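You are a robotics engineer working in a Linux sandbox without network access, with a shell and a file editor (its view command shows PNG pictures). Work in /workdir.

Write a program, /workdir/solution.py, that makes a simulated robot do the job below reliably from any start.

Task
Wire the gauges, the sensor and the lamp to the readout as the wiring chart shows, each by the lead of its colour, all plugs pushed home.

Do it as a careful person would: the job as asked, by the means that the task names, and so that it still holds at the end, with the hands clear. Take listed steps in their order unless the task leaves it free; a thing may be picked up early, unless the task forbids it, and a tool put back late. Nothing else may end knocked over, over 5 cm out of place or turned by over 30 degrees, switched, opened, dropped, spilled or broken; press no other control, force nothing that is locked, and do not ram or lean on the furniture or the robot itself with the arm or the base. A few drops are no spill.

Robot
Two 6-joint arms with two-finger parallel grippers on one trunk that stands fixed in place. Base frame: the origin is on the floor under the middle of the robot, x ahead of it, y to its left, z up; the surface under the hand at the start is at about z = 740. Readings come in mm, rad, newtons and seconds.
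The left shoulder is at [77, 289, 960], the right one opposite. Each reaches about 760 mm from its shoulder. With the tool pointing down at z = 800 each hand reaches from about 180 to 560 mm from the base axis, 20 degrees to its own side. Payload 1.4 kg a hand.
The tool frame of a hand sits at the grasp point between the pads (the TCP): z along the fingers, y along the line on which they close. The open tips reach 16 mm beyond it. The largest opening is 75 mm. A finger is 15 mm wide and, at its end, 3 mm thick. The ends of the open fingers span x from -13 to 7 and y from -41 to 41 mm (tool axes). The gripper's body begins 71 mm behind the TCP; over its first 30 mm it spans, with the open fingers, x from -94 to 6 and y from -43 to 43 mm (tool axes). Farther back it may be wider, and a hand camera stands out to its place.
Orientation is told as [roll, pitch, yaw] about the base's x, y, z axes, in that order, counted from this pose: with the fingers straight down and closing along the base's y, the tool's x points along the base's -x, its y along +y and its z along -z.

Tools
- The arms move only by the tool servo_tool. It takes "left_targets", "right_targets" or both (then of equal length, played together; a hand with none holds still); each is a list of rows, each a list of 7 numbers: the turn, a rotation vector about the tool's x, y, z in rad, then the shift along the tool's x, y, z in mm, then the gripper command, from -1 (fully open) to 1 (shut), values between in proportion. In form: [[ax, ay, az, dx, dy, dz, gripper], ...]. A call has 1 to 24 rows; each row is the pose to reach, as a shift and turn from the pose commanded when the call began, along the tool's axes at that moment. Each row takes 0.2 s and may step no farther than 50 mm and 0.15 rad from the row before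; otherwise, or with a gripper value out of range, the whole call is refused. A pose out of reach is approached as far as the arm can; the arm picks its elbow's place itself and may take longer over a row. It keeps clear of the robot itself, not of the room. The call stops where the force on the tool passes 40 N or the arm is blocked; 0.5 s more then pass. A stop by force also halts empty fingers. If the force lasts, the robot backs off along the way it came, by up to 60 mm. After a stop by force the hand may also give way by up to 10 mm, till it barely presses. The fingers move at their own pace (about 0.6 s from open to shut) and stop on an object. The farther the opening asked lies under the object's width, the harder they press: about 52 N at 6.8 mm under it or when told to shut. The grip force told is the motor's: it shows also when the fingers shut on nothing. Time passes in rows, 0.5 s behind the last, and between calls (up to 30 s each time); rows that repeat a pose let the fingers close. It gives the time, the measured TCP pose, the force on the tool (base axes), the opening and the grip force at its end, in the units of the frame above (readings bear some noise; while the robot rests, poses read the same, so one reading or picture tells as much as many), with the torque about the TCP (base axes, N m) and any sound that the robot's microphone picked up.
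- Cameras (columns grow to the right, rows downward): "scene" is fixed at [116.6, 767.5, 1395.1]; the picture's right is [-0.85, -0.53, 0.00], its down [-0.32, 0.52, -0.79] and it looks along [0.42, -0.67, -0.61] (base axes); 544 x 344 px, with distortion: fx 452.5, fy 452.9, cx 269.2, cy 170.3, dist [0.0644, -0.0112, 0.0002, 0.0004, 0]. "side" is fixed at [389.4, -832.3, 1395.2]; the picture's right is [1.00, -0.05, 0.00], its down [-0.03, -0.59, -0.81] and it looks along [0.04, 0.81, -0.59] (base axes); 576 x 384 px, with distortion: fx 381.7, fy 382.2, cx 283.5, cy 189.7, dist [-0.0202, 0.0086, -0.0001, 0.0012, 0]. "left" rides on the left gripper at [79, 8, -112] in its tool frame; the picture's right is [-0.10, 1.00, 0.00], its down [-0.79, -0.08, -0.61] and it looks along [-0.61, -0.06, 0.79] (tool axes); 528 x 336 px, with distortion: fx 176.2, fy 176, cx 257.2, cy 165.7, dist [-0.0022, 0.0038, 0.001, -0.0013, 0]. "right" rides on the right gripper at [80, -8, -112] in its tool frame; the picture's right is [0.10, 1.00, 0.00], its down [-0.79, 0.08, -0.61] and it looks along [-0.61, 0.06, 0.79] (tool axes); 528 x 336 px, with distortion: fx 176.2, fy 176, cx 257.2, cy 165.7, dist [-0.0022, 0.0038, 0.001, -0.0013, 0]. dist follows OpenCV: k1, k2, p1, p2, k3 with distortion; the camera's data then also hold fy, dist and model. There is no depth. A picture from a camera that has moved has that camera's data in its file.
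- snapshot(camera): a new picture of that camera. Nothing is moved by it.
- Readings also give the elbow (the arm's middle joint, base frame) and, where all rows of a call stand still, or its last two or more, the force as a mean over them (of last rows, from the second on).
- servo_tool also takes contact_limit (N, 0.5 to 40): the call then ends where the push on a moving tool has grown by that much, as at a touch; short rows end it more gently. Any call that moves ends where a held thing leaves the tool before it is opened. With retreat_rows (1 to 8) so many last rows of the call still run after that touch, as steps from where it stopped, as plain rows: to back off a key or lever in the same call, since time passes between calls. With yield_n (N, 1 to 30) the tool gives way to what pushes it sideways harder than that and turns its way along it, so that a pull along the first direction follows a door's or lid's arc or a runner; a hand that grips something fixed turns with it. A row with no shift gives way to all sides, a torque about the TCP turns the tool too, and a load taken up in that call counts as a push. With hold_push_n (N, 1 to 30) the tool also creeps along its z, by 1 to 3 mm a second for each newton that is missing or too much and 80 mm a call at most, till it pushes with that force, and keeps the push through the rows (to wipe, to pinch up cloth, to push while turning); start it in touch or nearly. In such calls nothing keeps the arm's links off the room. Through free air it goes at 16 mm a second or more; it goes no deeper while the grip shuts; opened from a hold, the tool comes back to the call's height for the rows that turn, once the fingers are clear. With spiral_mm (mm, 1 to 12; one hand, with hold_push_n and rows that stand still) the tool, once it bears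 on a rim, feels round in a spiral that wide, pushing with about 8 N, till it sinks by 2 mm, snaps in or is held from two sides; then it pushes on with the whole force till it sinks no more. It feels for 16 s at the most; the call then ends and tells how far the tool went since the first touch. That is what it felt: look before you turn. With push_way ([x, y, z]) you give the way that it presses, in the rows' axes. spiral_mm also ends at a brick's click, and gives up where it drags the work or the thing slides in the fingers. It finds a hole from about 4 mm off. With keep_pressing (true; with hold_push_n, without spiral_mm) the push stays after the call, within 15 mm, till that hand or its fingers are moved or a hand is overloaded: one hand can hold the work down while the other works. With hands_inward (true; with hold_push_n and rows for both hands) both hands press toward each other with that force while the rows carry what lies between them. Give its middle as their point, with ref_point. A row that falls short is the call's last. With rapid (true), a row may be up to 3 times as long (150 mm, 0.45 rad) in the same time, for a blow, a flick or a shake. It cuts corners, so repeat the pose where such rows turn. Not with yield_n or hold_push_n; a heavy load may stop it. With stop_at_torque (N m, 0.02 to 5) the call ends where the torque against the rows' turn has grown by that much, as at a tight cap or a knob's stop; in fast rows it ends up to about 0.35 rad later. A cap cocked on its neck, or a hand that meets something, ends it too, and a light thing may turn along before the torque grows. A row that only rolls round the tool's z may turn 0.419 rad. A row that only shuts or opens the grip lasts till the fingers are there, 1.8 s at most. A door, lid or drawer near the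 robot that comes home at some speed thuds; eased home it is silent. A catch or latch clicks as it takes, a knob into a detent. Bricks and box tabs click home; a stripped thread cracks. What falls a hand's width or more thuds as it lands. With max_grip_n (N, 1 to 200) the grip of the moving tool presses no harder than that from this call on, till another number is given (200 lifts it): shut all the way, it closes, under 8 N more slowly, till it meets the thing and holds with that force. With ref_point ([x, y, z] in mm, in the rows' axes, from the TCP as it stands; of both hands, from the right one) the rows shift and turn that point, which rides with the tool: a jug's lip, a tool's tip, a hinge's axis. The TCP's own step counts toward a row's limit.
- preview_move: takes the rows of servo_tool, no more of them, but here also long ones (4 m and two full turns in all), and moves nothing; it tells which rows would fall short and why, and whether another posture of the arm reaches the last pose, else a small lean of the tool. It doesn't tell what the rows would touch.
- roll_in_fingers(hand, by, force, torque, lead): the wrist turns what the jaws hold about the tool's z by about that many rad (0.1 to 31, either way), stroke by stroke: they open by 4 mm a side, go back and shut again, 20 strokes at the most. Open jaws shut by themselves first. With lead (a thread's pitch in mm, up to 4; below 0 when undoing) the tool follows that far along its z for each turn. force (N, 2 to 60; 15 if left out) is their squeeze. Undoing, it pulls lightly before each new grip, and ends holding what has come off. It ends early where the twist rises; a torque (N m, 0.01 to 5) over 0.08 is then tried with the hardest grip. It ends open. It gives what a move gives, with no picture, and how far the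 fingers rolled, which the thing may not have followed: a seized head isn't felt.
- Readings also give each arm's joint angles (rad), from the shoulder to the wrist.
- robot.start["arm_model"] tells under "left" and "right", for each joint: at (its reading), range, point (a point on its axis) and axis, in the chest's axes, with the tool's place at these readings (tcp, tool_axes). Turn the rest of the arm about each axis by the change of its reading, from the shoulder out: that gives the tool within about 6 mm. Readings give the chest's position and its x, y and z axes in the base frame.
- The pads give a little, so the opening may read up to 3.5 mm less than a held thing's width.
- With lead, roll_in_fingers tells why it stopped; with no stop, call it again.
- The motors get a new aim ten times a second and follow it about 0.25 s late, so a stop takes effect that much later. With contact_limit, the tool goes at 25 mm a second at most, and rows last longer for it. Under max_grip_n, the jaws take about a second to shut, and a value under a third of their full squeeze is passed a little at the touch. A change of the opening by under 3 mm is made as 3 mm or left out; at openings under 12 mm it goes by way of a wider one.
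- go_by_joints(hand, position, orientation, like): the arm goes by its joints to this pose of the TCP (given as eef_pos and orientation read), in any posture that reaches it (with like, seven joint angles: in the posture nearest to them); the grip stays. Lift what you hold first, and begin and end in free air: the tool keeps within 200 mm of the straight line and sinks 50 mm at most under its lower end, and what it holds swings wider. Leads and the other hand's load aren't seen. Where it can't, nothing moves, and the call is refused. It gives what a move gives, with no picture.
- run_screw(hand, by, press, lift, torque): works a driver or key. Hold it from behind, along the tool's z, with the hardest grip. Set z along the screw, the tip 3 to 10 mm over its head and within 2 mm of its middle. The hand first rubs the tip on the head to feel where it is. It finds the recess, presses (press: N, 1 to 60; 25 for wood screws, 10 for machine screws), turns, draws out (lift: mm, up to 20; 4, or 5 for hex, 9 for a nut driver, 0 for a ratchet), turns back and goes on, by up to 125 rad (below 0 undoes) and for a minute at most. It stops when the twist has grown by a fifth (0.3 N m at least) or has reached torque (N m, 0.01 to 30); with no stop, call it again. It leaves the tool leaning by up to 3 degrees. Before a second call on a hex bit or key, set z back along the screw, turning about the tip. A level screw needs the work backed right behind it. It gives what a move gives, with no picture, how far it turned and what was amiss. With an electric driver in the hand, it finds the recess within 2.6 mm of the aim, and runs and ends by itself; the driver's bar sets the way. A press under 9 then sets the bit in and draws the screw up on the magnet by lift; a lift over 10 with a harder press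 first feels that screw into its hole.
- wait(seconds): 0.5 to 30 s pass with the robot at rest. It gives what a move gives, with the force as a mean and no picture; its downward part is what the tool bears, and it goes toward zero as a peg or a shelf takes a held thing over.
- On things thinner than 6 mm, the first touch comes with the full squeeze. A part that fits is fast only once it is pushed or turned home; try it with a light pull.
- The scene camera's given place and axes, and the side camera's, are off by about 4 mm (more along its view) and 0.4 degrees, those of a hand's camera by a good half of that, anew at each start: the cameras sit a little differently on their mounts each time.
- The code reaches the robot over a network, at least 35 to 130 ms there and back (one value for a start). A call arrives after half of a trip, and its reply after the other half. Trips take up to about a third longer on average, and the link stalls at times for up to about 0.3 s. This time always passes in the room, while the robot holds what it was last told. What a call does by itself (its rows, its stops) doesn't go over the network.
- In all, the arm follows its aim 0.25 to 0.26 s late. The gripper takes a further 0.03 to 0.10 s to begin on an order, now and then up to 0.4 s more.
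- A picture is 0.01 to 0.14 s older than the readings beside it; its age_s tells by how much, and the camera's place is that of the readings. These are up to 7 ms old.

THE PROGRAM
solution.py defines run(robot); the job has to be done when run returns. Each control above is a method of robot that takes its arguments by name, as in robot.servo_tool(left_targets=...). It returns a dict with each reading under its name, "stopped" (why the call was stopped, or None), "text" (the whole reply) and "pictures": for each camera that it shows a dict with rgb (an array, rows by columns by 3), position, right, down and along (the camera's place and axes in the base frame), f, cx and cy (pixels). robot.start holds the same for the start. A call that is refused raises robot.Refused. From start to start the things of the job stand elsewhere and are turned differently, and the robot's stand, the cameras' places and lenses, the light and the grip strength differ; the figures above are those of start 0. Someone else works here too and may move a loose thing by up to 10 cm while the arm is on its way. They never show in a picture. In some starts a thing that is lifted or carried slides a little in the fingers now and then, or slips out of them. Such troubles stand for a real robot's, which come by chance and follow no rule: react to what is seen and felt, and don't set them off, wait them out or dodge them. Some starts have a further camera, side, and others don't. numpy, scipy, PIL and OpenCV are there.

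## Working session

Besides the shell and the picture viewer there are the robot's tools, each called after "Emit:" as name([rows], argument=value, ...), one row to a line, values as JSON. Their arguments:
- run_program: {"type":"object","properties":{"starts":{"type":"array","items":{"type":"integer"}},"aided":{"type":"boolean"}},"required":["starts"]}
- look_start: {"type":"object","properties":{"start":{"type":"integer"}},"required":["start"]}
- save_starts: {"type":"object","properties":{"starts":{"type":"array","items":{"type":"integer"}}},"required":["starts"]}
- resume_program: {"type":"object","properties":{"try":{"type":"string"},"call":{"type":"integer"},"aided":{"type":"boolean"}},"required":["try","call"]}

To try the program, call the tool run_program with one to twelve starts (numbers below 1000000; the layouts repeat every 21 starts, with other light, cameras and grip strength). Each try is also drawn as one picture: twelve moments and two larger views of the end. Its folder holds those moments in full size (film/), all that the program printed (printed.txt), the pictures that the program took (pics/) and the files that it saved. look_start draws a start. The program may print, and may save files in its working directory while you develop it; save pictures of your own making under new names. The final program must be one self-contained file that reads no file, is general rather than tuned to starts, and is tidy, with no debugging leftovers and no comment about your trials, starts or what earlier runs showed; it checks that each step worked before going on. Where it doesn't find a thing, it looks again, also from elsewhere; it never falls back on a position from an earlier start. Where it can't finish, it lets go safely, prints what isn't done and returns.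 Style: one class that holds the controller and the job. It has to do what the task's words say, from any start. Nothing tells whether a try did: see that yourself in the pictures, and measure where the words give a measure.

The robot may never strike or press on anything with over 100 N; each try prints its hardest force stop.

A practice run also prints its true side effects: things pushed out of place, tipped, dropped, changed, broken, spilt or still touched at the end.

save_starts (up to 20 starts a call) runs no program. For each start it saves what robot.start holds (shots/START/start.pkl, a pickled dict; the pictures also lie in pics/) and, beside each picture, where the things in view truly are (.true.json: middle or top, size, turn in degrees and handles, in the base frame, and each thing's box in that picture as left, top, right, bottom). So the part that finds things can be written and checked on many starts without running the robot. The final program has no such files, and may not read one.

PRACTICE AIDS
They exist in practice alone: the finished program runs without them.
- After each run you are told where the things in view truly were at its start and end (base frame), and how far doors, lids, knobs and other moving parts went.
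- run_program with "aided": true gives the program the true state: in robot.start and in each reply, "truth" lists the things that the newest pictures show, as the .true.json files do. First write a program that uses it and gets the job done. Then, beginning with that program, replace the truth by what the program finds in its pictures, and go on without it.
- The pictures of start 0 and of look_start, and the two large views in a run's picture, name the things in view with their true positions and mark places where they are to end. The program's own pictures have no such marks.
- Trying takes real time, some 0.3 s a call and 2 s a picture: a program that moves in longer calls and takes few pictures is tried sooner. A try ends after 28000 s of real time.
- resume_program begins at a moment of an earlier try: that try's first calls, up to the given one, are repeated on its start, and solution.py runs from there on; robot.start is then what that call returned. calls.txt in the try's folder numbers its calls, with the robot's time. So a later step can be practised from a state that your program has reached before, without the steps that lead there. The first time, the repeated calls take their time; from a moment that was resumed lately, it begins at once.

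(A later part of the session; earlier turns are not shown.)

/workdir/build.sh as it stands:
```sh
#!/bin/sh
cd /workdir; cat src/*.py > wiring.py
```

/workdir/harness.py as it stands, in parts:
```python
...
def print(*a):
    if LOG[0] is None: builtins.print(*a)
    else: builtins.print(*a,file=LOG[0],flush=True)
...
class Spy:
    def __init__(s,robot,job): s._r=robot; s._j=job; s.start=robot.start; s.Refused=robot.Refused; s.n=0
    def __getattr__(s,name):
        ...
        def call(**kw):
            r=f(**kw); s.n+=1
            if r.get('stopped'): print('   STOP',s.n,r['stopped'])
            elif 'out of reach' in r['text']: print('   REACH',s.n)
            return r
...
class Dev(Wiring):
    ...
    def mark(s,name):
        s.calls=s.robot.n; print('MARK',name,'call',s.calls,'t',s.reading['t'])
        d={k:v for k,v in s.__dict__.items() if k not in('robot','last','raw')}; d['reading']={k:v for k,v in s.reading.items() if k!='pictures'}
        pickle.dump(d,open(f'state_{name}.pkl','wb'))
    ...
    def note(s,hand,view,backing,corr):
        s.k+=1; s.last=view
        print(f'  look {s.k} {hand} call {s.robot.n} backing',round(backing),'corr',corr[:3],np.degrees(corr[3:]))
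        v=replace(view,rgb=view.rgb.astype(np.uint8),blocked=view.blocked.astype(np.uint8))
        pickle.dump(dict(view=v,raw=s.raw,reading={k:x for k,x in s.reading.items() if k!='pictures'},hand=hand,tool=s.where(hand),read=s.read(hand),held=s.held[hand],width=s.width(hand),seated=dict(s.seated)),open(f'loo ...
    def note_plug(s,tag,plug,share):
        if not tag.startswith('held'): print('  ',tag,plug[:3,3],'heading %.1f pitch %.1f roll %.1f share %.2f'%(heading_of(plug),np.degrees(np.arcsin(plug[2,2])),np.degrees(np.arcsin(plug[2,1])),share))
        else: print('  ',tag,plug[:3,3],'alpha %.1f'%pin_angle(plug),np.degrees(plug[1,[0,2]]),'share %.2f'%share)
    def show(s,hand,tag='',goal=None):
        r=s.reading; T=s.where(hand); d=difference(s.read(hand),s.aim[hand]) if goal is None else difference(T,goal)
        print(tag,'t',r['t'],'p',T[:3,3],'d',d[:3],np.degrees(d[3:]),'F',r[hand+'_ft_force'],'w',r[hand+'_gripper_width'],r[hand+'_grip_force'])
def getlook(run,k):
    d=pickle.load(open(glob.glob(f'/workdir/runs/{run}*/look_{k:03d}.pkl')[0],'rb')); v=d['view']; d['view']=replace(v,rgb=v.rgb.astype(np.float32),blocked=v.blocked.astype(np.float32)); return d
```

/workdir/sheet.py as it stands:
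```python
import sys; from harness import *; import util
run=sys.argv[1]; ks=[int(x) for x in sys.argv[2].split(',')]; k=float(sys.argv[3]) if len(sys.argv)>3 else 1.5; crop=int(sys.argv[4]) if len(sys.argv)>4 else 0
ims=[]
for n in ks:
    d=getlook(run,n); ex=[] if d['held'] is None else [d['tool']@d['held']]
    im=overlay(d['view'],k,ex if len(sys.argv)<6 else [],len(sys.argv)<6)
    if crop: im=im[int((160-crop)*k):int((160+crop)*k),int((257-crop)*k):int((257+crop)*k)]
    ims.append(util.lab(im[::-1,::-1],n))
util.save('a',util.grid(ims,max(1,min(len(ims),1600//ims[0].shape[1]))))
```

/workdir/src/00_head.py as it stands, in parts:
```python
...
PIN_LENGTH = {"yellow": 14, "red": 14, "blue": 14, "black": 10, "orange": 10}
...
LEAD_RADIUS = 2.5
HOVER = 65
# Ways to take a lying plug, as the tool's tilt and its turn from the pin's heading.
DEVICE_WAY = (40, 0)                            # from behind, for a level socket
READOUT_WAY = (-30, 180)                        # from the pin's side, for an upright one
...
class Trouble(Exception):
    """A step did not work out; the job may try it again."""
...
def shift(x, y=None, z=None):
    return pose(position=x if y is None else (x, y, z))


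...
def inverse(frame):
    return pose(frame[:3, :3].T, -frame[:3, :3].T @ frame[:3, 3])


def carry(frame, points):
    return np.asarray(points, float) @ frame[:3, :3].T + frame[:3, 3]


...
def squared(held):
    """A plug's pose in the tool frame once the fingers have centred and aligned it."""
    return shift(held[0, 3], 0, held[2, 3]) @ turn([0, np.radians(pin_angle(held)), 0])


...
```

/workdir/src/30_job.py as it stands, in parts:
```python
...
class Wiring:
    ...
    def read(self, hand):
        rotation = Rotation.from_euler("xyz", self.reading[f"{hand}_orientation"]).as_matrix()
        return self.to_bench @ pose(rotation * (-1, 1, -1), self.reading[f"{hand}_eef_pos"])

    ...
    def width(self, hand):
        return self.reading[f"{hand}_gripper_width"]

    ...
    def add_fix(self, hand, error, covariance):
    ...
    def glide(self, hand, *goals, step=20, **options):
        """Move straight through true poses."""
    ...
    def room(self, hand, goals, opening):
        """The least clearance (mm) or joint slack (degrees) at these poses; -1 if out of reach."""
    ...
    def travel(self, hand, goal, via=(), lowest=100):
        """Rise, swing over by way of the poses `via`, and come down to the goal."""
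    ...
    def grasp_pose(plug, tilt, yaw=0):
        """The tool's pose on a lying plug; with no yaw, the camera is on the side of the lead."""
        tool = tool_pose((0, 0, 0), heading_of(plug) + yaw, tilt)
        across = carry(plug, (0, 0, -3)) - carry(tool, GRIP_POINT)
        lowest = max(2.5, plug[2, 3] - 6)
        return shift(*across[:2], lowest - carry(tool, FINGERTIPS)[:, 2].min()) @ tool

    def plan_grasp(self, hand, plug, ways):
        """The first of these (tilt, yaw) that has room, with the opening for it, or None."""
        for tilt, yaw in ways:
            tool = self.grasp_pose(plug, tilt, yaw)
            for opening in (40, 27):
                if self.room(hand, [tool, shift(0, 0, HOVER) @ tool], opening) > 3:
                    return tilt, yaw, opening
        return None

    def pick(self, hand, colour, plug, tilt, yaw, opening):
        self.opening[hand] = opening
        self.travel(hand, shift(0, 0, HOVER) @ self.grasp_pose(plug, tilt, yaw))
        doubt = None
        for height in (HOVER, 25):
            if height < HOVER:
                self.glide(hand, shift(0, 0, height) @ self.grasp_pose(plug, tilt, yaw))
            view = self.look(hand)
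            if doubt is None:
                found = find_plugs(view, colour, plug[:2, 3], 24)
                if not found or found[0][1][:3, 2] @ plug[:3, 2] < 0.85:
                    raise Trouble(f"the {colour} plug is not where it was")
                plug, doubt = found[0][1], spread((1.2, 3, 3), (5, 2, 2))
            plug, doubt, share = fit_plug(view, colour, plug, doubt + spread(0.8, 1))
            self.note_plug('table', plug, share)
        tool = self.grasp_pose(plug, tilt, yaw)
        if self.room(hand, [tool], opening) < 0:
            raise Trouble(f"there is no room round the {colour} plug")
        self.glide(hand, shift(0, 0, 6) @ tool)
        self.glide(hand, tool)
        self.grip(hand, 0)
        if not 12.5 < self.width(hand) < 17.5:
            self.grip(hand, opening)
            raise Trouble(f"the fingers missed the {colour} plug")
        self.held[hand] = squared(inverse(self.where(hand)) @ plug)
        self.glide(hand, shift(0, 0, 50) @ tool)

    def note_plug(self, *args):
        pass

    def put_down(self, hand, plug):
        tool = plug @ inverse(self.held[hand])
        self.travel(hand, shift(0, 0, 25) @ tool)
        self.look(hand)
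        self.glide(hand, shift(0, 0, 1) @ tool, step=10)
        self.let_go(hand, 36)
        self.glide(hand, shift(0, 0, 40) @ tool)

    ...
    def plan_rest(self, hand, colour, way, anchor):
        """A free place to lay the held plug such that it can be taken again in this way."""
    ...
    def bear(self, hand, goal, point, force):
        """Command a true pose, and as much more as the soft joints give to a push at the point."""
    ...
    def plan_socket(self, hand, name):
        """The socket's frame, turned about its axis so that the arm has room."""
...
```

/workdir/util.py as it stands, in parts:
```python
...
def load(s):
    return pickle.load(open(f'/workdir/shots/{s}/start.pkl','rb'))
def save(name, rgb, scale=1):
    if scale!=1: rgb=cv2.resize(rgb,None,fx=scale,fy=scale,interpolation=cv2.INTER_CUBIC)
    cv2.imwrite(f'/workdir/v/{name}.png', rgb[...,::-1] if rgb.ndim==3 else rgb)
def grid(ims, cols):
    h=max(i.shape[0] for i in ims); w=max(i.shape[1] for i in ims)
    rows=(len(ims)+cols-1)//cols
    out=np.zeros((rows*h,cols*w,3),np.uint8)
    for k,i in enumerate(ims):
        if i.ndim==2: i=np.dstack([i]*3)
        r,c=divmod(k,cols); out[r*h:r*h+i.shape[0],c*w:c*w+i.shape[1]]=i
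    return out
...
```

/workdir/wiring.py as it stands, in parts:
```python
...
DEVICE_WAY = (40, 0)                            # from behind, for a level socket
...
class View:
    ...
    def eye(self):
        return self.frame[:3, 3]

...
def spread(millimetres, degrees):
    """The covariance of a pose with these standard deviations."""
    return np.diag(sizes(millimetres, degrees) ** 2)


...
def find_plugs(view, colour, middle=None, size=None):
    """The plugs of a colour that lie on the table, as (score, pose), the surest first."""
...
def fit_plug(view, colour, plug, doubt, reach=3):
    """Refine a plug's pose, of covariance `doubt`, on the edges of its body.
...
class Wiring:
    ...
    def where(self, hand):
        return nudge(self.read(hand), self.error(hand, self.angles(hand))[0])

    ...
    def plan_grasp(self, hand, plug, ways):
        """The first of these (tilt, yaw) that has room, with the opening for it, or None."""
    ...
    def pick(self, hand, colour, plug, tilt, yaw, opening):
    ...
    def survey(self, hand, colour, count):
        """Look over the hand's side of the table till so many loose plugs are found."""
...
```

View /workdir/v/a.png

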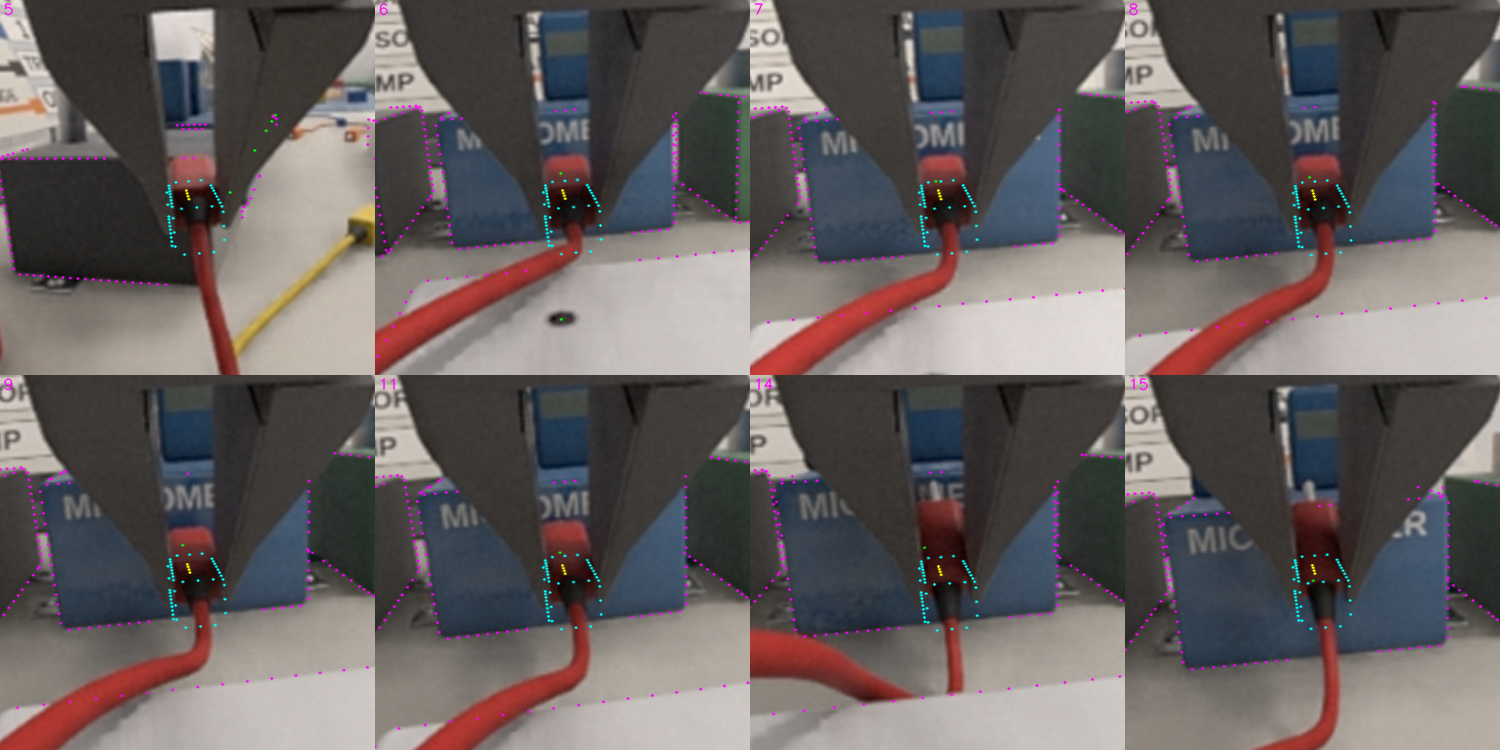

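View /workdir/runs/014_start0/film.png

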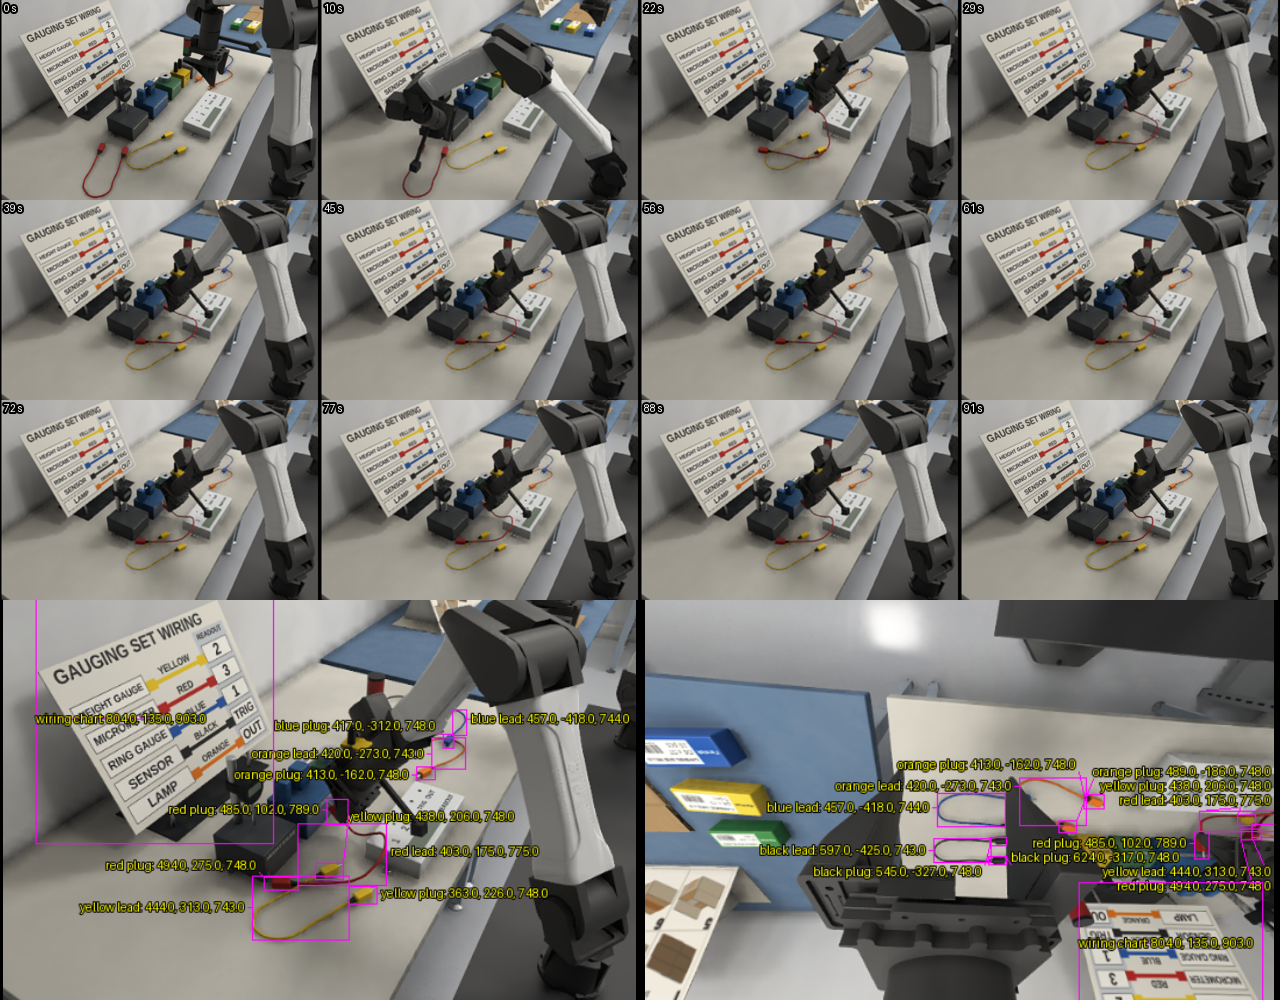

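```bash
cd /workdir && cat > solution.py <<'E'
import sys; sys.path.insert(0,'/workdir')
from harness import *
class D(Dev):
    def grip(s,hand,opening,force=200):
        s.show(hand,'before'); v=s.look(hand); s.tr(); super().grip(hand,opening,force); s.show(hand,'after'); s.look(hand); s.tr()
    def place(s,hand,picture):
        return super().place(hand,picture)
    def look(s,hand):
        r=s.robot.snapshot(camera=hand); s.truth=r.get('truth'); return s.place(hand,r['pictures'][hand])
    def tr(s):
        for t in s.truth:
            if t['name']=='red plug': print('      truth',carry(s.to_bench,t['centre']),t['yaw'],t['tilt'])
def run(robot):
    j=D(robot); h='left'; c='red'; name='micrometer'
    j.look(h)
    P=j.survey(h,c,2); plug=min(P,key=lambda p:p[0,3]); j.tr()
    j.pick(h,c,plug,*j.plan_grasp(h,plug,[DEVICE_WAY])); j.note_plug('held',j.held[h],0); j.look(h); j.tr(); print((j.where(h)@j.held[h])[:3,3])
E
```

```text
(no output)
```

Emit:
run_program(starts=[0], aided=true)

```text
start 0: the program ran to its end; ended at 17 s after 14 calls; force stops 0; side effects: wire red lead b is still touched; picture: runs/015_start0/film.png
truly, at the start (base frame, mm): yellow lead middle [444.0, 311.0, 743.0]; yellow plug middle [428.0, 198.0, 748.0], turned 58.0 degrees; yellow plug middle [358.0, 237.0, 748.0], turned 76.0 degrees; red lead middle [514.0, 450.0, 743.0]; red plug middle [587.0, 363.0, 748.0], turned 105.0 degrees; red plug middle [512.0, 336.0, 748.0], turned 125.0 degrees; blue lead middle [457.0, -418.0, 744.0]; blue plug middle [495.0, -312.0, 748.0], turned 138.0 degrees; blue plug middle [417.0, -312.0, 748.0], turned -90.0 degrees; black lead middle [597.0, -425.0, 743.0]; black plug middle [624.0, -317.0, 748.0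], turned 95.0 degrees; black plug middle [545.0, -327.0, 748.0], turned 89.0 degrees; orange lead middle [420.0, -273.0, 743.0]; orange plug middle [489.0, -186.0, 748.0], turned 74.0 degrees; orange plug middle [413.0, -162.0, 748.0], turned 79.0 degrees
truly, at the end (base frame, mm): yellow lead middle [450.0, 312.0, 743.0]; yellow plug middle [431.0, 203.0, 748.0], turned -57.0 degrees; yellow plug middle [359.0, 238.0, 748.0], turned 54.0 degrees; red lead middle [511.0, 445.0, 763.0]; red plug middle [587.0, 363.0, 748.0], turned 10.0 degrees; red plug middle [511.0, 333.0, 799.0], turned -70.0 degrees; blue lead middle [457.0, -418.0, 744.0]; blue plug middle [495.0, -312.0, 748.0], turned 138.0 degrees; blue plug middle [417.0, -312.0, 748.0], turned -90.0 degrees; black lead middle [597.0, -425.0, 743.0]; black plug middle [624.0, -317.0, 748.0], turned 95.0 degrees; black plug middle [545.0, -327.0, 748.0], turned 89.0 degrees; orange lead middle [420.0, -273.0, 743.0]; orange plug middle [489.0, -186.0, 748.0], turned 74.0 degrees; orange plug middle [413.0, -162.0, 748.0], turned 79.0 degrees; wiring chart middle [804.0, 135.0, 903.0], turned -89.0 degrees
```

```bash
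cd /workdir && cat runs/015*/log.txt | cut -c1-170;  python sheet.py 015 4,5,6,7 3.5 55
```

```text
  look 1 left call 1 backing 237 corr [-0.95  7.1   2.27] [-0.04 -0.8   1.98]
  look 2 left call 3 backing 251 corr [ 2.59  0.48 -0.61] [-0.03 -0.18  0.18]
   found 1.00 [158.33 307.99   8.  ] heading -75.0 pitch 0.0 roll 0.0 share 0.00
   found 0.87 [234.07 332.15   8.  ] heading -60.0 pitch 0.0 roll 0.0 share 0.00
      truth [236. 325.   8.] 105.0 90
      truth [161. 298.   8.] 125.0 90
  look 3 left call 5 backing 68 corr [-0.12  0.02 -1.43] [ 0.2   0.05 -0.25]
   table [160.42 305.62   6.74] heading -71.3 pitch 0.4 roll -3.1 share 0.89
  look 4 left call 7 backing 61 corr [-0.1   0.79  0.03] [-0.03 -0.04  0.1 ]
   table [160.9  305.43   6.87] heading -71.0 pitch 1.4 roll -3.7 share 0.93
before t 13.5 p [157.62 315.61  17.92] d [0. 0. 0.] [0. 0. 0.] F [-1.1, -0.3, 0.8] w 40.0 0.1
  look 5 left call 10 backing 43 corr [-0.46  0.06  1.53] [0.19 0.19 0.06]
      truth [236. 325.   8.] 105.0 90
      truth [161. 298.   8.] 125.0 90
after t 15.0 p [156.49 314.91  19.06] d [-0.8 -0.7  0.2] [-0.5   0.44  0.04] F [-1.1, -0.5, 0.2] w 15.1 52.0
  look 6 left call 12 backing 47 corr [-1.06  0.1  -0.07] [ 0.01 -0.17  0.2 ]
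      truth [236. 325.   8.] 27.0 90
      truth [159. 295.  12.] -71.0 83
   held [-0.11  0.   15.97] alpha -51.2 [0. 0.] share 0.00
  look 7 left call 14 backing 55 corr [ 0.07 -0.31 -0.71] [-0.1   0.02 -0.08]
      truth [236. 325.   8.] 10.0 90
      truth [160. 295.  59.] -70.0 83
[160.3  304.94  53.47]
```

View /workdir/v/a.png

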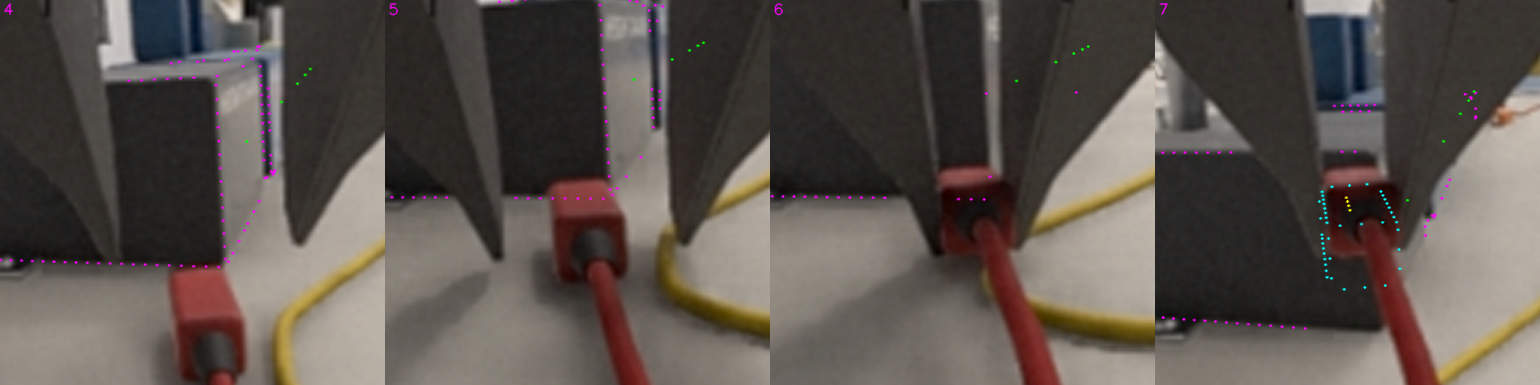

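```bash
cd /workdir && python - <<'E'
s=open('src/30_job.py').read()
i=s.index('    def plan_grasp('); j=s.index('    def note_plug(')
s=s[:i]+'''    def plan_grasp(self, hand, plug, ways):
        """The first of these ways that has room, or None."""
        for way in ways:
            tool = self.grasp_pose(plug, *way)
            if self.room(hand, [tool, shift(0, 0, HOVER) @ tool], GRASP_OPENING) > 3:
                return way
        return None

    def pick(self, hand, colour, plug, way):
        self.opening[hand] = GRASP_OPENING
        self.travel(hand, shift(0, 0, HOVER) @ self.grasp_pose(plug, *way))
        view = self.look(hand)
        found = find_plugs(view, colour, plug[:2, 3], 24)
        if not found or found[0][1][:3, 2] @ plug[:3, 2] < 0.85:
            raise Trouble(f"the {colour} plug is not where it was")
        plug, doubt = found[0][1], spread((1.2, 3, 3), (5, 2, 2))
        for height in (30, 17, 0):
            plug, doubt, share = fit_plug(view, colour, plug, doubt + spread(0.8, 1))
            self.note_plug('table', plug, share)
            tool = self.grasp_pose(plug, *way)
            if self.room(hand, [tool], GRASP_OPENING) < 0:
                raise Trouble(f"there is no room round the {colour} plug")
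            self.glide(hand, shift(0, 0, height) @ tool, step=10)
            view = self.look(hand)
        plug, doubt, share = fit_plug(view, colour, plug, doubt + spread(0.8, 1))
        self.note_plug('table', plug, share)
        held = inverse(self.where(hand)) @ plug
        self.note_plug('held?', held, share)
        self.grip(hand, 0)
        if not 12.5 < self.width(hand) < 17.5:
            self.grip(hand, GRASP_OPENING)
            raise Trouble(f"the fingers missed the {colour} plug")
        self.held[hand] = squared(held)
        self.look(hand)
        self.glide(hand, shift(0, 0, 50) @ tool)

'''+s[j:]
open('src/30_job.py','w').write(s)
h=open('src/00_head.py').read()
h=h.replace("HOVER = 65\n","HOVER = 65\nGRASP_OPENING = 30\n")
open('src/00_head.py','w').write(h)
t=open('harness.py').read()
t=t.replace("r=f(**kw); s.n+=1\n","r=f(**kw); s.n+=1; s.truth=r.get('truth')\n")
t=t.replace("s.Refused=robot.Refused; s.n=0","s.Refused=robot.Refused; s.n=0; s.truth=None")
t=t.replace("held=s.held[hand],width","held=s.held[hand],truth=s.truth(),colour=getattr(s,'colour',None),mount=s.mounting[hand],width")
t=t.replace("""np.degrees(corr[3:]))
""","""np.degrees(corr[3:]),s.versus(hand))
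""",1)
t=t.replace("    def note_plug(",'''    def truth(s):
        if not s.robot.truth: return []
        O=pickle.load(open('/workdir/O.pkl','rb'))[int(os.getcwd().split('start')[-1].split('_')[0])%21]
        return [(t['name'],np.array(t['centre'])-(*O[:2],740),t['yaw'],t['tilt']) for t in s.robot.truth if t['name'].endswith('plug')]
    def versus(s,hand):
        T=s.truth()
        if not T or s.held[hand] is None: return ''
        P=s.where(hand)@s.held[hand]; t=min(T,key=lambda t:np.linalg.norm(t[1]-P[:3,3]))
        mid=(PIN_LENGTH[t[0].split()[0]]-12)/2
        return 'true-est %s tilt %d est %.0f'%((carry(inverse(P),t[1])-(0,0,mid)).round(1),t[3],np.degrees(np.arccos(abs(P[2,2]))))
    def note_plug(''')
open('harness.py','w').write(t)
E
sh build.sh
cat > solution.py <<'E'
import sys; sys.path.insert(0,'/workdir')
from harness import *
def run(robot):
    j=Dev(robot); h='left'; c=j.colour='red'; name='micrometer'
    j.look(h)
    P=j.survey(h,c,2); plug=min(P,key=lambda p:p[0,3])
    j.pick(h,c,plug,j.plan_grasp(h,plug,[DEVICE_WAY]))
    rest=j.plan_rest(h,c,DEVICE_WAY,max(P,key=lambda p:p[0,3])[:2,3]); j.note_plug('rest',rest,0)
    j.put_down(h,rest); j.pick(h,c,rest,DEVICE_WAY); j.look(h)
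    S=j.plan_socket(h,name); n=16+PIN_LENGTH[c]
    at=lambda x,y,d: S@shift(x,y,d-n)@inverse(j.held[h])
    tip=lambda: carry(inverse(S)@j.where(h)@j.held[h],(0,0,n))
    here=j.where(h); goal=at(0,0,-30)
    j.travel(h,goal,[shift(min(0,70-p[0,3]),0,0)@p for p in (here,goal)]); j.look(h); print(tip())
    j.glide(h,at(0,0,-14)); j.look(h); print(tip())
    j.mark('hover')
    for off in ((0,6),(0,0),(2,0),(-2,0),(0,2),(0,-2)):
        print('offset',off)
        j.glide(h,at(*off,-8)); j.glide(h,at(*off,-5)); j.glide(h,at(*off,-2.5)); print('  free',tip())
        for F in (0,2,4,4,4,7):
            d=max(-1,tip()[2])
            j.bear(h,at(*off,d+1),S[:3,3],F*S[:3,2]); print('  F',F,tip(),j.reading[h+'_ft_force'])
        j.look(h); j.fixes[h].pop(); j.add_fix(h,np.zeros(6),1e6*np.eye(6))
        j.bear(h,at(*off,-3),S[:3,3],0*S[:3,2]); j.bear(h,at(*off,-12),S[:3,3],0*S[:3,2]); print('  back',tip())
E
```

```text
(no output)
```

Emit:
run_program(starts=[0], aided=true)

```text
start 0: the program crashed; ended at 32 s after 22 calls; force stops 0; side effects: none; picture: runs/016_start0/film.png
truly, at the start (base frame, mm): yellow lead middle [444.0, 311.0, 743.0]; yellow plug middle [428.0, 198.0, 748.0], turned 58.0 degrees; yellow plug middle [358.0, 237.0, 748.0], turned 76.0 degrees; red lead middle [514.0, 450.0, 743.0]; red plug middle [587.0, 363.0, 748.0], turned 105.0 degrees; red plug middle [512.0, 336.0, 748.0], turned 125.0 degrees; blue lead middle [457.0, -418.0, 744.0]; blue plug middle [495.0, -312.0, 748.0], turned 138.0 degrees; blue plug middle [417.0, -312.0, 748.0], turned -90.0 degrees; black lead middle [597.0, -425.0, 743.0]; black plug middle [624.0, -317.0, 748.0], turned 95.0 degrees; black plug middle [545.0, -327.0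, 748.0], turned 89.0 degrees; orange lead middle [420.0, -273.0, 743.0]; orange plug middle [489.0, -186.0, 748.0], turned 74.0 degrees; orange plug middle [413.0, -162.0, 748.0], turned 79.0 degrees
truly, at the end (base frame, mm): yellow lead middle [446.0, 311.0, 743.0]; yellow plug middle [430.0, 201.0, 748.0], turned 128.0 degrees; yellow plug middle [358.0, 237.0, 748.0], turned 70.0 degrees; red lead middle [412.0, 373.0, 746.0]; red plug middle [449.0, 465.0, 748.0], turned -140.0 degrees; red plug middle [416.0, 470.0, 749.0], turned 108.0 degrees; blue lead middle [457.0, -418.0, 744.0]; blue plug middle [495.0, -312.0, 748.0], turned 138.0 degrees; blue plug middle [417.0, -312.0, 748.0], turned -90.0 degrees; black lead middle [597.0, -425.0, 743.0]; black plug middle [624.0, -317.0, 748.0], turned 95.0 degrees; black plug middle [545.0, -327.0, 748.0], turned 89.0 degrees; orange lead middle [420.0, -273.0, 743.0]; orange plug middle [489.0, -186.0, 748.0], turned 74.0 degrees; orange plug middle [413.0, -162.0, 748.0], turned 79.0 degrees
Traceback (most recent call last):
  File "solution.py", line 9, in run
    j.put_down(h,rest); j.pick(h,c,rest,DEVICE_WAY); j.look(h)
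                        ~~~~~~^^^^^^^^^^^^^^^^^^^^^
  File "/workdir/wiring.py", line 961, in pick
    raise Trouble(f"the {colour} plug is not where it was")
wiring.Trouble: the red plug is not where it was
```

```bash
cd /workdir && cat runs/016*/log.txt | cut -c1-150 | sed 's/  */ /g'
```

```text
 look 1 left call 1 backing 237 corr [-1.03 7.11 2.3 ] [-0.04 -0.79 1.98] 
 look 2 left call 3 backing 248 corr [ 2.69 0.93 -0.5 ] [-0.04 -0.16 0.25] 
 found 1.00 [157.97 308.78 8. ] heading -75.0 pitch 0.0 roll 0.0 share 0.00
 found 0.97 [235.45 332.1 8. ] heading -81.0 pitch 0.0 roll 0.0 share 0.00
 look 3 left call 5 backing 69 corr [-0.04 -0.63 -1.6 ] [ 0.08 0.07 -0.35] 
 table [160.78 304.84 6.55] heading -71.2 pitch -0.7 roll -2.2 share 0.75
 look 4 left call 7 backing 61 corr [-0.06 0.98 0.37] [-0.02 -0.04 0.13] 
 table [161.3 304.77 6.91] heading -70.6 pitch 0.3 roll -2.9 share 0.93
 look 5 left call 9 backing 57 corr [-0.38 0. -0.45] [-0.12 -0.1 0.07] 
 table [161.4 304.42 6.86] heading -70.7 pitch 0.8 roll -2.8 share 0.89
 look 6 left call 11 backing 45 corr [-0.23 0.68 0.57] [-0.03 -0.14 0.1 ] 
 table [161.36 305. 7.37] heading -70.8 pitch 0.1 roll -3.2 share 0.79
 held? [-0.08 -0.26 16.8 ] alpha -49.9 [-3.19 -0.49] share 0.79
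 look 7 left call 13 backing 46 corr [-0.71 0.36 0.15] [-0.12 -0.18 0.17] true-est [-0.7 -0.2 2.4] tilt 90 est 90
 rest [ 60. 440. 8.] heading 105.0 pitch 0.0 roll 0.0 share 0.00
 look 8 left call 17 backing 0 corr [0. 0. 0.] [0. 0. 0.] true-est [ 0.6 -3.3 -6.3] tilt 89 est 90
 look 9 left call 22 backing 0 corr [0. 0. 0.] [0. 0. 0.] 
```

```bash
cd /workdir && ls runs/016*/film | head -20; python - <<'E'
import cv2,glob,util,numpy as np
from harness import getlook
f=sorted(glob.glob('/workdir/runs/016*/film/*'))
ims=[cv2.imread(x)[...,::-1] for x in f[5:12:2]]+[getlook('016',k)['view'].rgb.astype(np.uint8)[::-1,::-1] for k in (2,9)]
util.save('a',util.grid(ims,3))
E
```

```text
00_0s.png
01_0s.png
02_10s.png
03_10s.png
04_16s.png
05_16s.png
06_24s.png
07_24s.png
08_29s.png
09_29s.png
10_32s.png
11_32s.png
```

View /workdir/v/a.png

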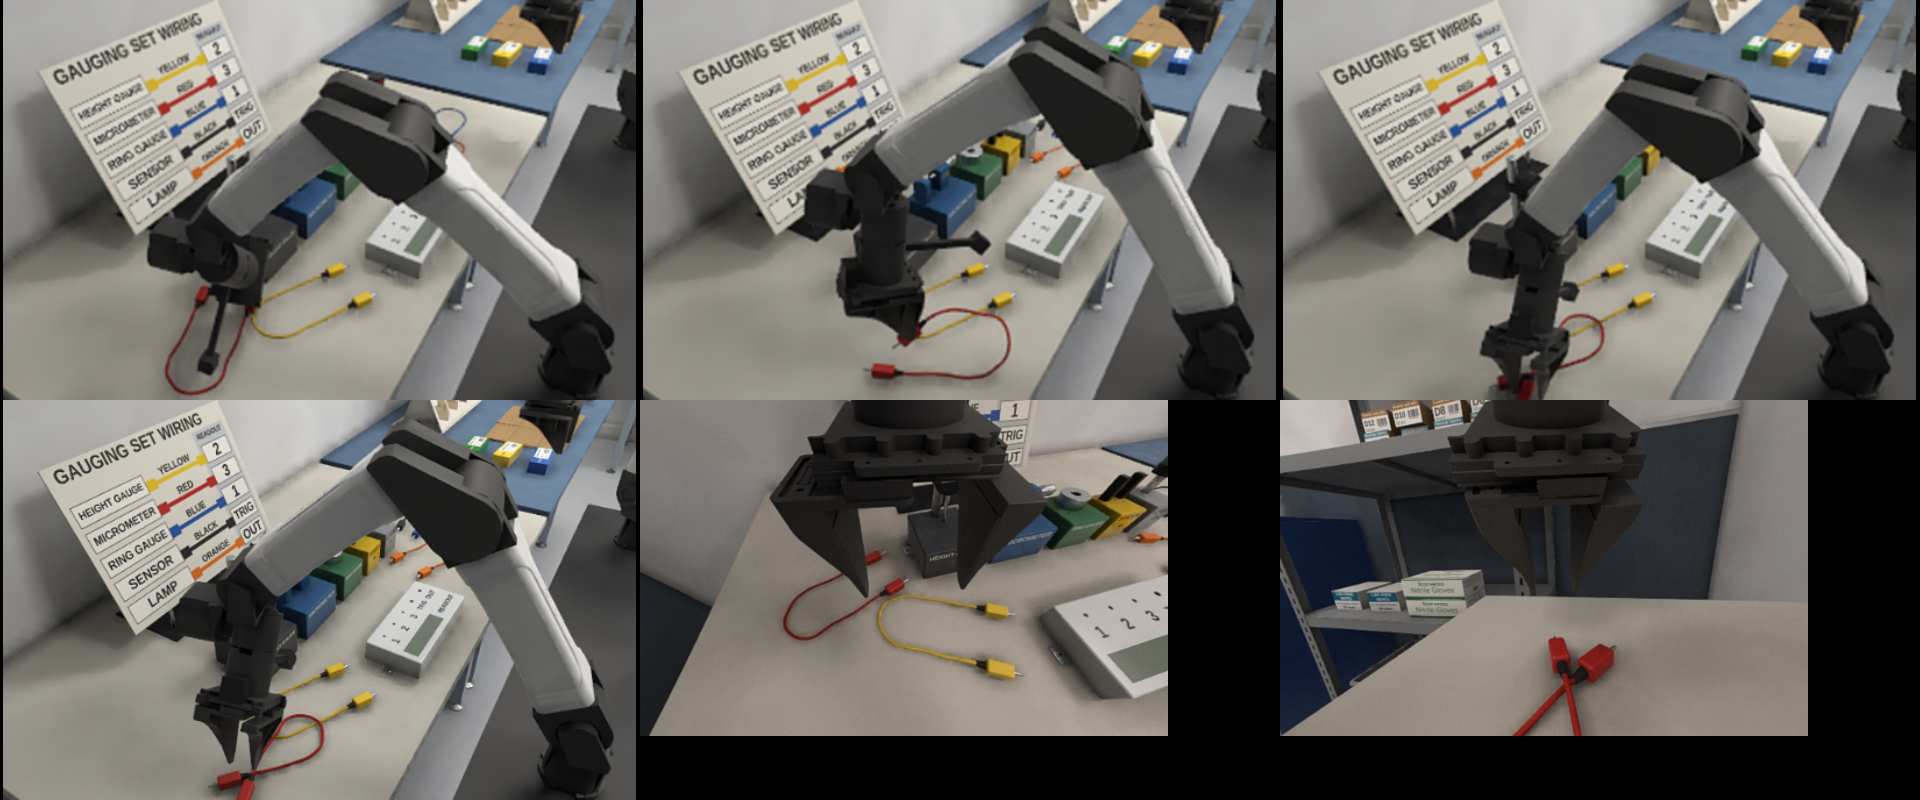

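```bash
cd /workdir && python - <<'E'
s=open('solution.py').read()
s=s.replace("""    rest=j.plan_rest(h,c,DEVICE_WAY,max(P,key=lambda p:p[0,3])[:2,3]); j.note_plug('rest',rest,0)
    j.put_down(h,rest); j.pick(h,c,rest,DEVICE_WAY); j.look(h)
""","")
open('solution.py','w').write(s)
E
```

```text
(no output)
```

Emit:
run_program(starts=[0], aided=true)

```text
start 0: the program ran to its end; ended at 91 s after 97 calls; force stops 0; side effects: wire red lead b is still touched; picture: runs/017_start0/film.png
truly, at the start (base frame, mm): yellow lead middle [444.0, 311.0, 743.0]; yellow plug middle [428.0, 198.0, 748.0], turned 58.0 degrees; yellow plug middle [358.0, 237.0, 748.0], turned 76.0 degrees; red lead middle [514.0, 450.0, 743.0]; red plug middle [587.0, 363.0, 748.0], turned 105.0 degrees; red plug middle [512.0, 336.0, 748.0], turned 125.0 degrees; blue lead middle [457.0, -418.0, 744.0]; blue plug middle [495.0, -312.0, 748.0], turned 138.0 degrees; blue plug middle [417.0, -312.0, 748.0], turned -90.0 degrees; black lead middle [597.0, -425.0, 743.0]; black plug middle [624.0, -317.0, 748.0], turned 95.0 degrees; black plug middle [545.0, -327.0, 748.0], turned 89.0 degrees; orange lead middle [420.0, -273.0, 743.0]; orange plug middle [489.0, -186.0, 748.0], turned 74.0 degrees; orange plug middle [413.0, -162.0, 748.0], turned 79.0 degrees
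truly, at the end (base frame, mm): yellow lead middle [441.0, 312.0, 743.0]; yellow plug middle [429.0, 199.0, 748.0], turned 57.0 degrees; yellow plug middle [357.0, 235.0, 748.0], turned 143.0 degrees; red lead middle [382.0, 174.0, 767.0]; red plug middle [488.0, 266.0, 748.0], turned 27.0 degrees; red plug middle [474.0, 99.0, 772.0], turned -4.0 degrees; blue lead middle [457.0, -418.0, 744.0]; blue plug middle [495.0, -312.0, 748.0], turned 138.0 degrees; blue plug middle [417.0, -312.0, 748.0], turned -90.0 degrees; black lead middle [597.0, -425.0, 743.0]; black plug middle [624.0, -317.0, 748.0], turned 95.0 degrees; black plug middle [545.0, -327.0, 748.0], turned 89.0 degrees; orange lead middle [420.0, -273.0, 743.0]; orange plug middle [489.0, -186.0, 748.0], turned 74.0 degrees; orange plug middle [413.0, -162.0, 748.0], turned 79.0 degrees; wiring chart middle [804.0, 135.0, 903.0], turned -89.0 degrees
```

```bash
cd /workdir && tail -n +12 runs/017*/log.txt | cut -c1-150 | sed 's/  */ /g'
```

```text
 table [161.33 305.19 6.89] heading -70.3 pitch 2.0 roll -1.6 share 0.79
 held? [-0.54 1.21 17.48] alpha -51.9 [-0.93 0.23] share 0.79
 look 7 left call 13 backing 45 corr [-1.06 0.36 0.44] [-0.53 0.35 0.25] true-est [-0.2 -0.3 0.7] tilt 89 est 87
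 look 8 left call 17 backing 233 corr [-2.71 0.06 0.67] [-0.05 0.13 -0.05] true-est [-0.8 -4.4 -0.3] tilt 87 est 90
[ -0.34 1.49 -32.75]
 look 9 left call 19 backing 195 corr [-0.21 -0.01 -0.16] [-0. 0.04 -0.07] true-est [-0.5 -5. -0.6] tilt 87 est 90
[ 1.57 -0.23 -13.35]
MARK hover call 19 t 26.9
offset (0, 6)
 free [-0.73 5.76 -3.35]
 F 0 [-0.52 5.6 0.05] [-0.7, 0.3, 0.3]
 F 2 [-2.38 4.72 3.66] [-1.2, 2.0, 0.0]
 F 4 [-1.9 5.56 4.69] [-6.1, 1.4, 2.2]
 F 4 [-1.21 5.57 4.72] [-5.8, 0.1, 1.1]
 F 4 [-1.21 5.5 4.82] [-6.2, 1.3, 2.5]
 F 7 [-1.36 5.43 5.29] [-6.3, -0.5, 2.4]
 look 10 left call 29 backing 193 corr [-1.95 -1.38 -1.44] [ 0.06 0.41 -0.28] true-est [-0.2 -3.9 -0.3] tilt 87 est 90
 back [ 1.28 5.47 -11.55]
offset (0, 0)
 free [ 0.91 -0.11 -2.76]
 F 0 [-0.37 -0.02 0.47] [-1.0, 1.2, -0.1]
 F 2 [-2.8 -1.01 4.22] [-2.6, 2.1, -0.2]
 F 4 [-1.75 1.51 7.64] [-3.5, 1.8, 0.2]
 F 4 [-1.37 1.4 9.08] [-6.3, 1.7, 2.3]
 F 4 [-1.35 1.59 9.46] [-6.8, 1.8, 3.4]
 F 7 [-2.44 1.52 11.44] [-4.7, 1.7, -0.8]
 look 11 left call 42 backing 172 corr [-1.73 -0.65 -1.2 ] [ 0.05 0.38 -0.28] true-est [-0.2 -4.8 -0.7] tilt 87 est 90
 back [ -0.15 0.15 -11.84]
offset (2, 0)
 free [ 1.4 -0.73 -2.47]
 F 0 [2.86 0.82 0.04] [-1.4, 0.7, 0.2]
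 F 2 [ 0.56 -0.11 4.16] [-3.1, 1.4, 2.2]
 F 4 [1.84 0.18 5.2 ] [-6.2, 0.3, 1.5]
 F 4 [2.03 0.09 5.13] [-5.7, 0.8, 1.8]
 F 4 [2.03 0.09 5.13] [-6.3, 0.6, 2.0]
 F 7 [1.69 0.51 5.94] [-9.0, 0.9, 2.7]
 look 12 left call 55 backing 189 corr [-2.34 -1.56 -1.16] [ 0.05 0.38 -0.32] true-est [ 0.1 -4. -0.5] tilt 87 est 89
 back [ 2.73 1.02 -10.41]
offset (-2, 0)
 free [-3.17 -0.35 -1.91]
 F 0 [-1.77 0.34 0.1 ] [-1.1, 0.8, 0.7]
 F 2 [-4.64 -0.16 4.12] [-0.5, -0.1, 1.0]
 F 4 [-1.97 1.54 7.03] [-4.1, 1.1, -0.9]
 F 4 [-1.95 1.71 8.82] [-4.9, 2.3, 1.8]
 F 4 [-1.57 2.03 9.65] [-6.7, 0.8, 1.9]
 F 7 [-2.44 2.08 12.7 ] [-7.0, -0.2, 0.8]
 look 13 left call 68 backing 173 corr [-2.02 -1.04 -1.26] [ 0.05 0.39 -0.31] true-est [-0.1 -4.8 -0.6] tilt 87 est 90
 back [ -0.03 -0.21 -11.85]
offset (0, 2)
 free [-0.73 1.55 -2.53]
 F 0 [0.03 2.02 0.14] [-1.3, -0.7, -0.1]
 F 2 [-2.63 1.88 5.27] [-2.2, 1.1, 0.0]
 F 4 [-2.14 1.81 8.46] [-4.0, 0.4, -2.0]
 F 4 [-1.78 2.06 9.79] [-5.8, -0.3, 1.5]
 F 4 [-1.46 2.01 12.22] [-7.3, 1.0, 4.1]
 F 7 [-1.94 2.24 13.45] [-10.8, 0.6, 4.8]
 look 14 left call 81 backing 171 corr [-2.26 -1.05 -0.75] [ 0.02 0.36 -0.36] true-est [-0.1 -5.3 -0.1] tilt 87 est 90
 back [ 1.21 2.52 -10.9 ]
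offset (0, -2)
 free [-1.12 -1.76 -2.13]
 F 0 [ 0.76 -1.4 -0.55] [-1.3, 0.8, 0.4]
 F 2 [-1.53 -2.17 4.29] [-1.0, -1.3, 0.0]
 F 4 [-0.49 -1.51 5.22] [-5.2, -0.2, 2.1]
 F 4 [ 0.23 -1.72 5.18] [-5.9, 0.2, 1.4]
 F 4 [ 0.23 -1.72 5.18] [-5.2, 0.5, 0.8]
 F 7 [ 0.64 -1.27 5.87] [-7.6, 1.5, 1.3]
 look 15 left call 94 backing 194 corr [-2.3 -1.25 -1.28] [ 0.06 0.37 -0.35] true-est [-0.9 -4.4 -0.5] tilt 86 est 89
 back [ 1.9 -1.7 -11.41]
```

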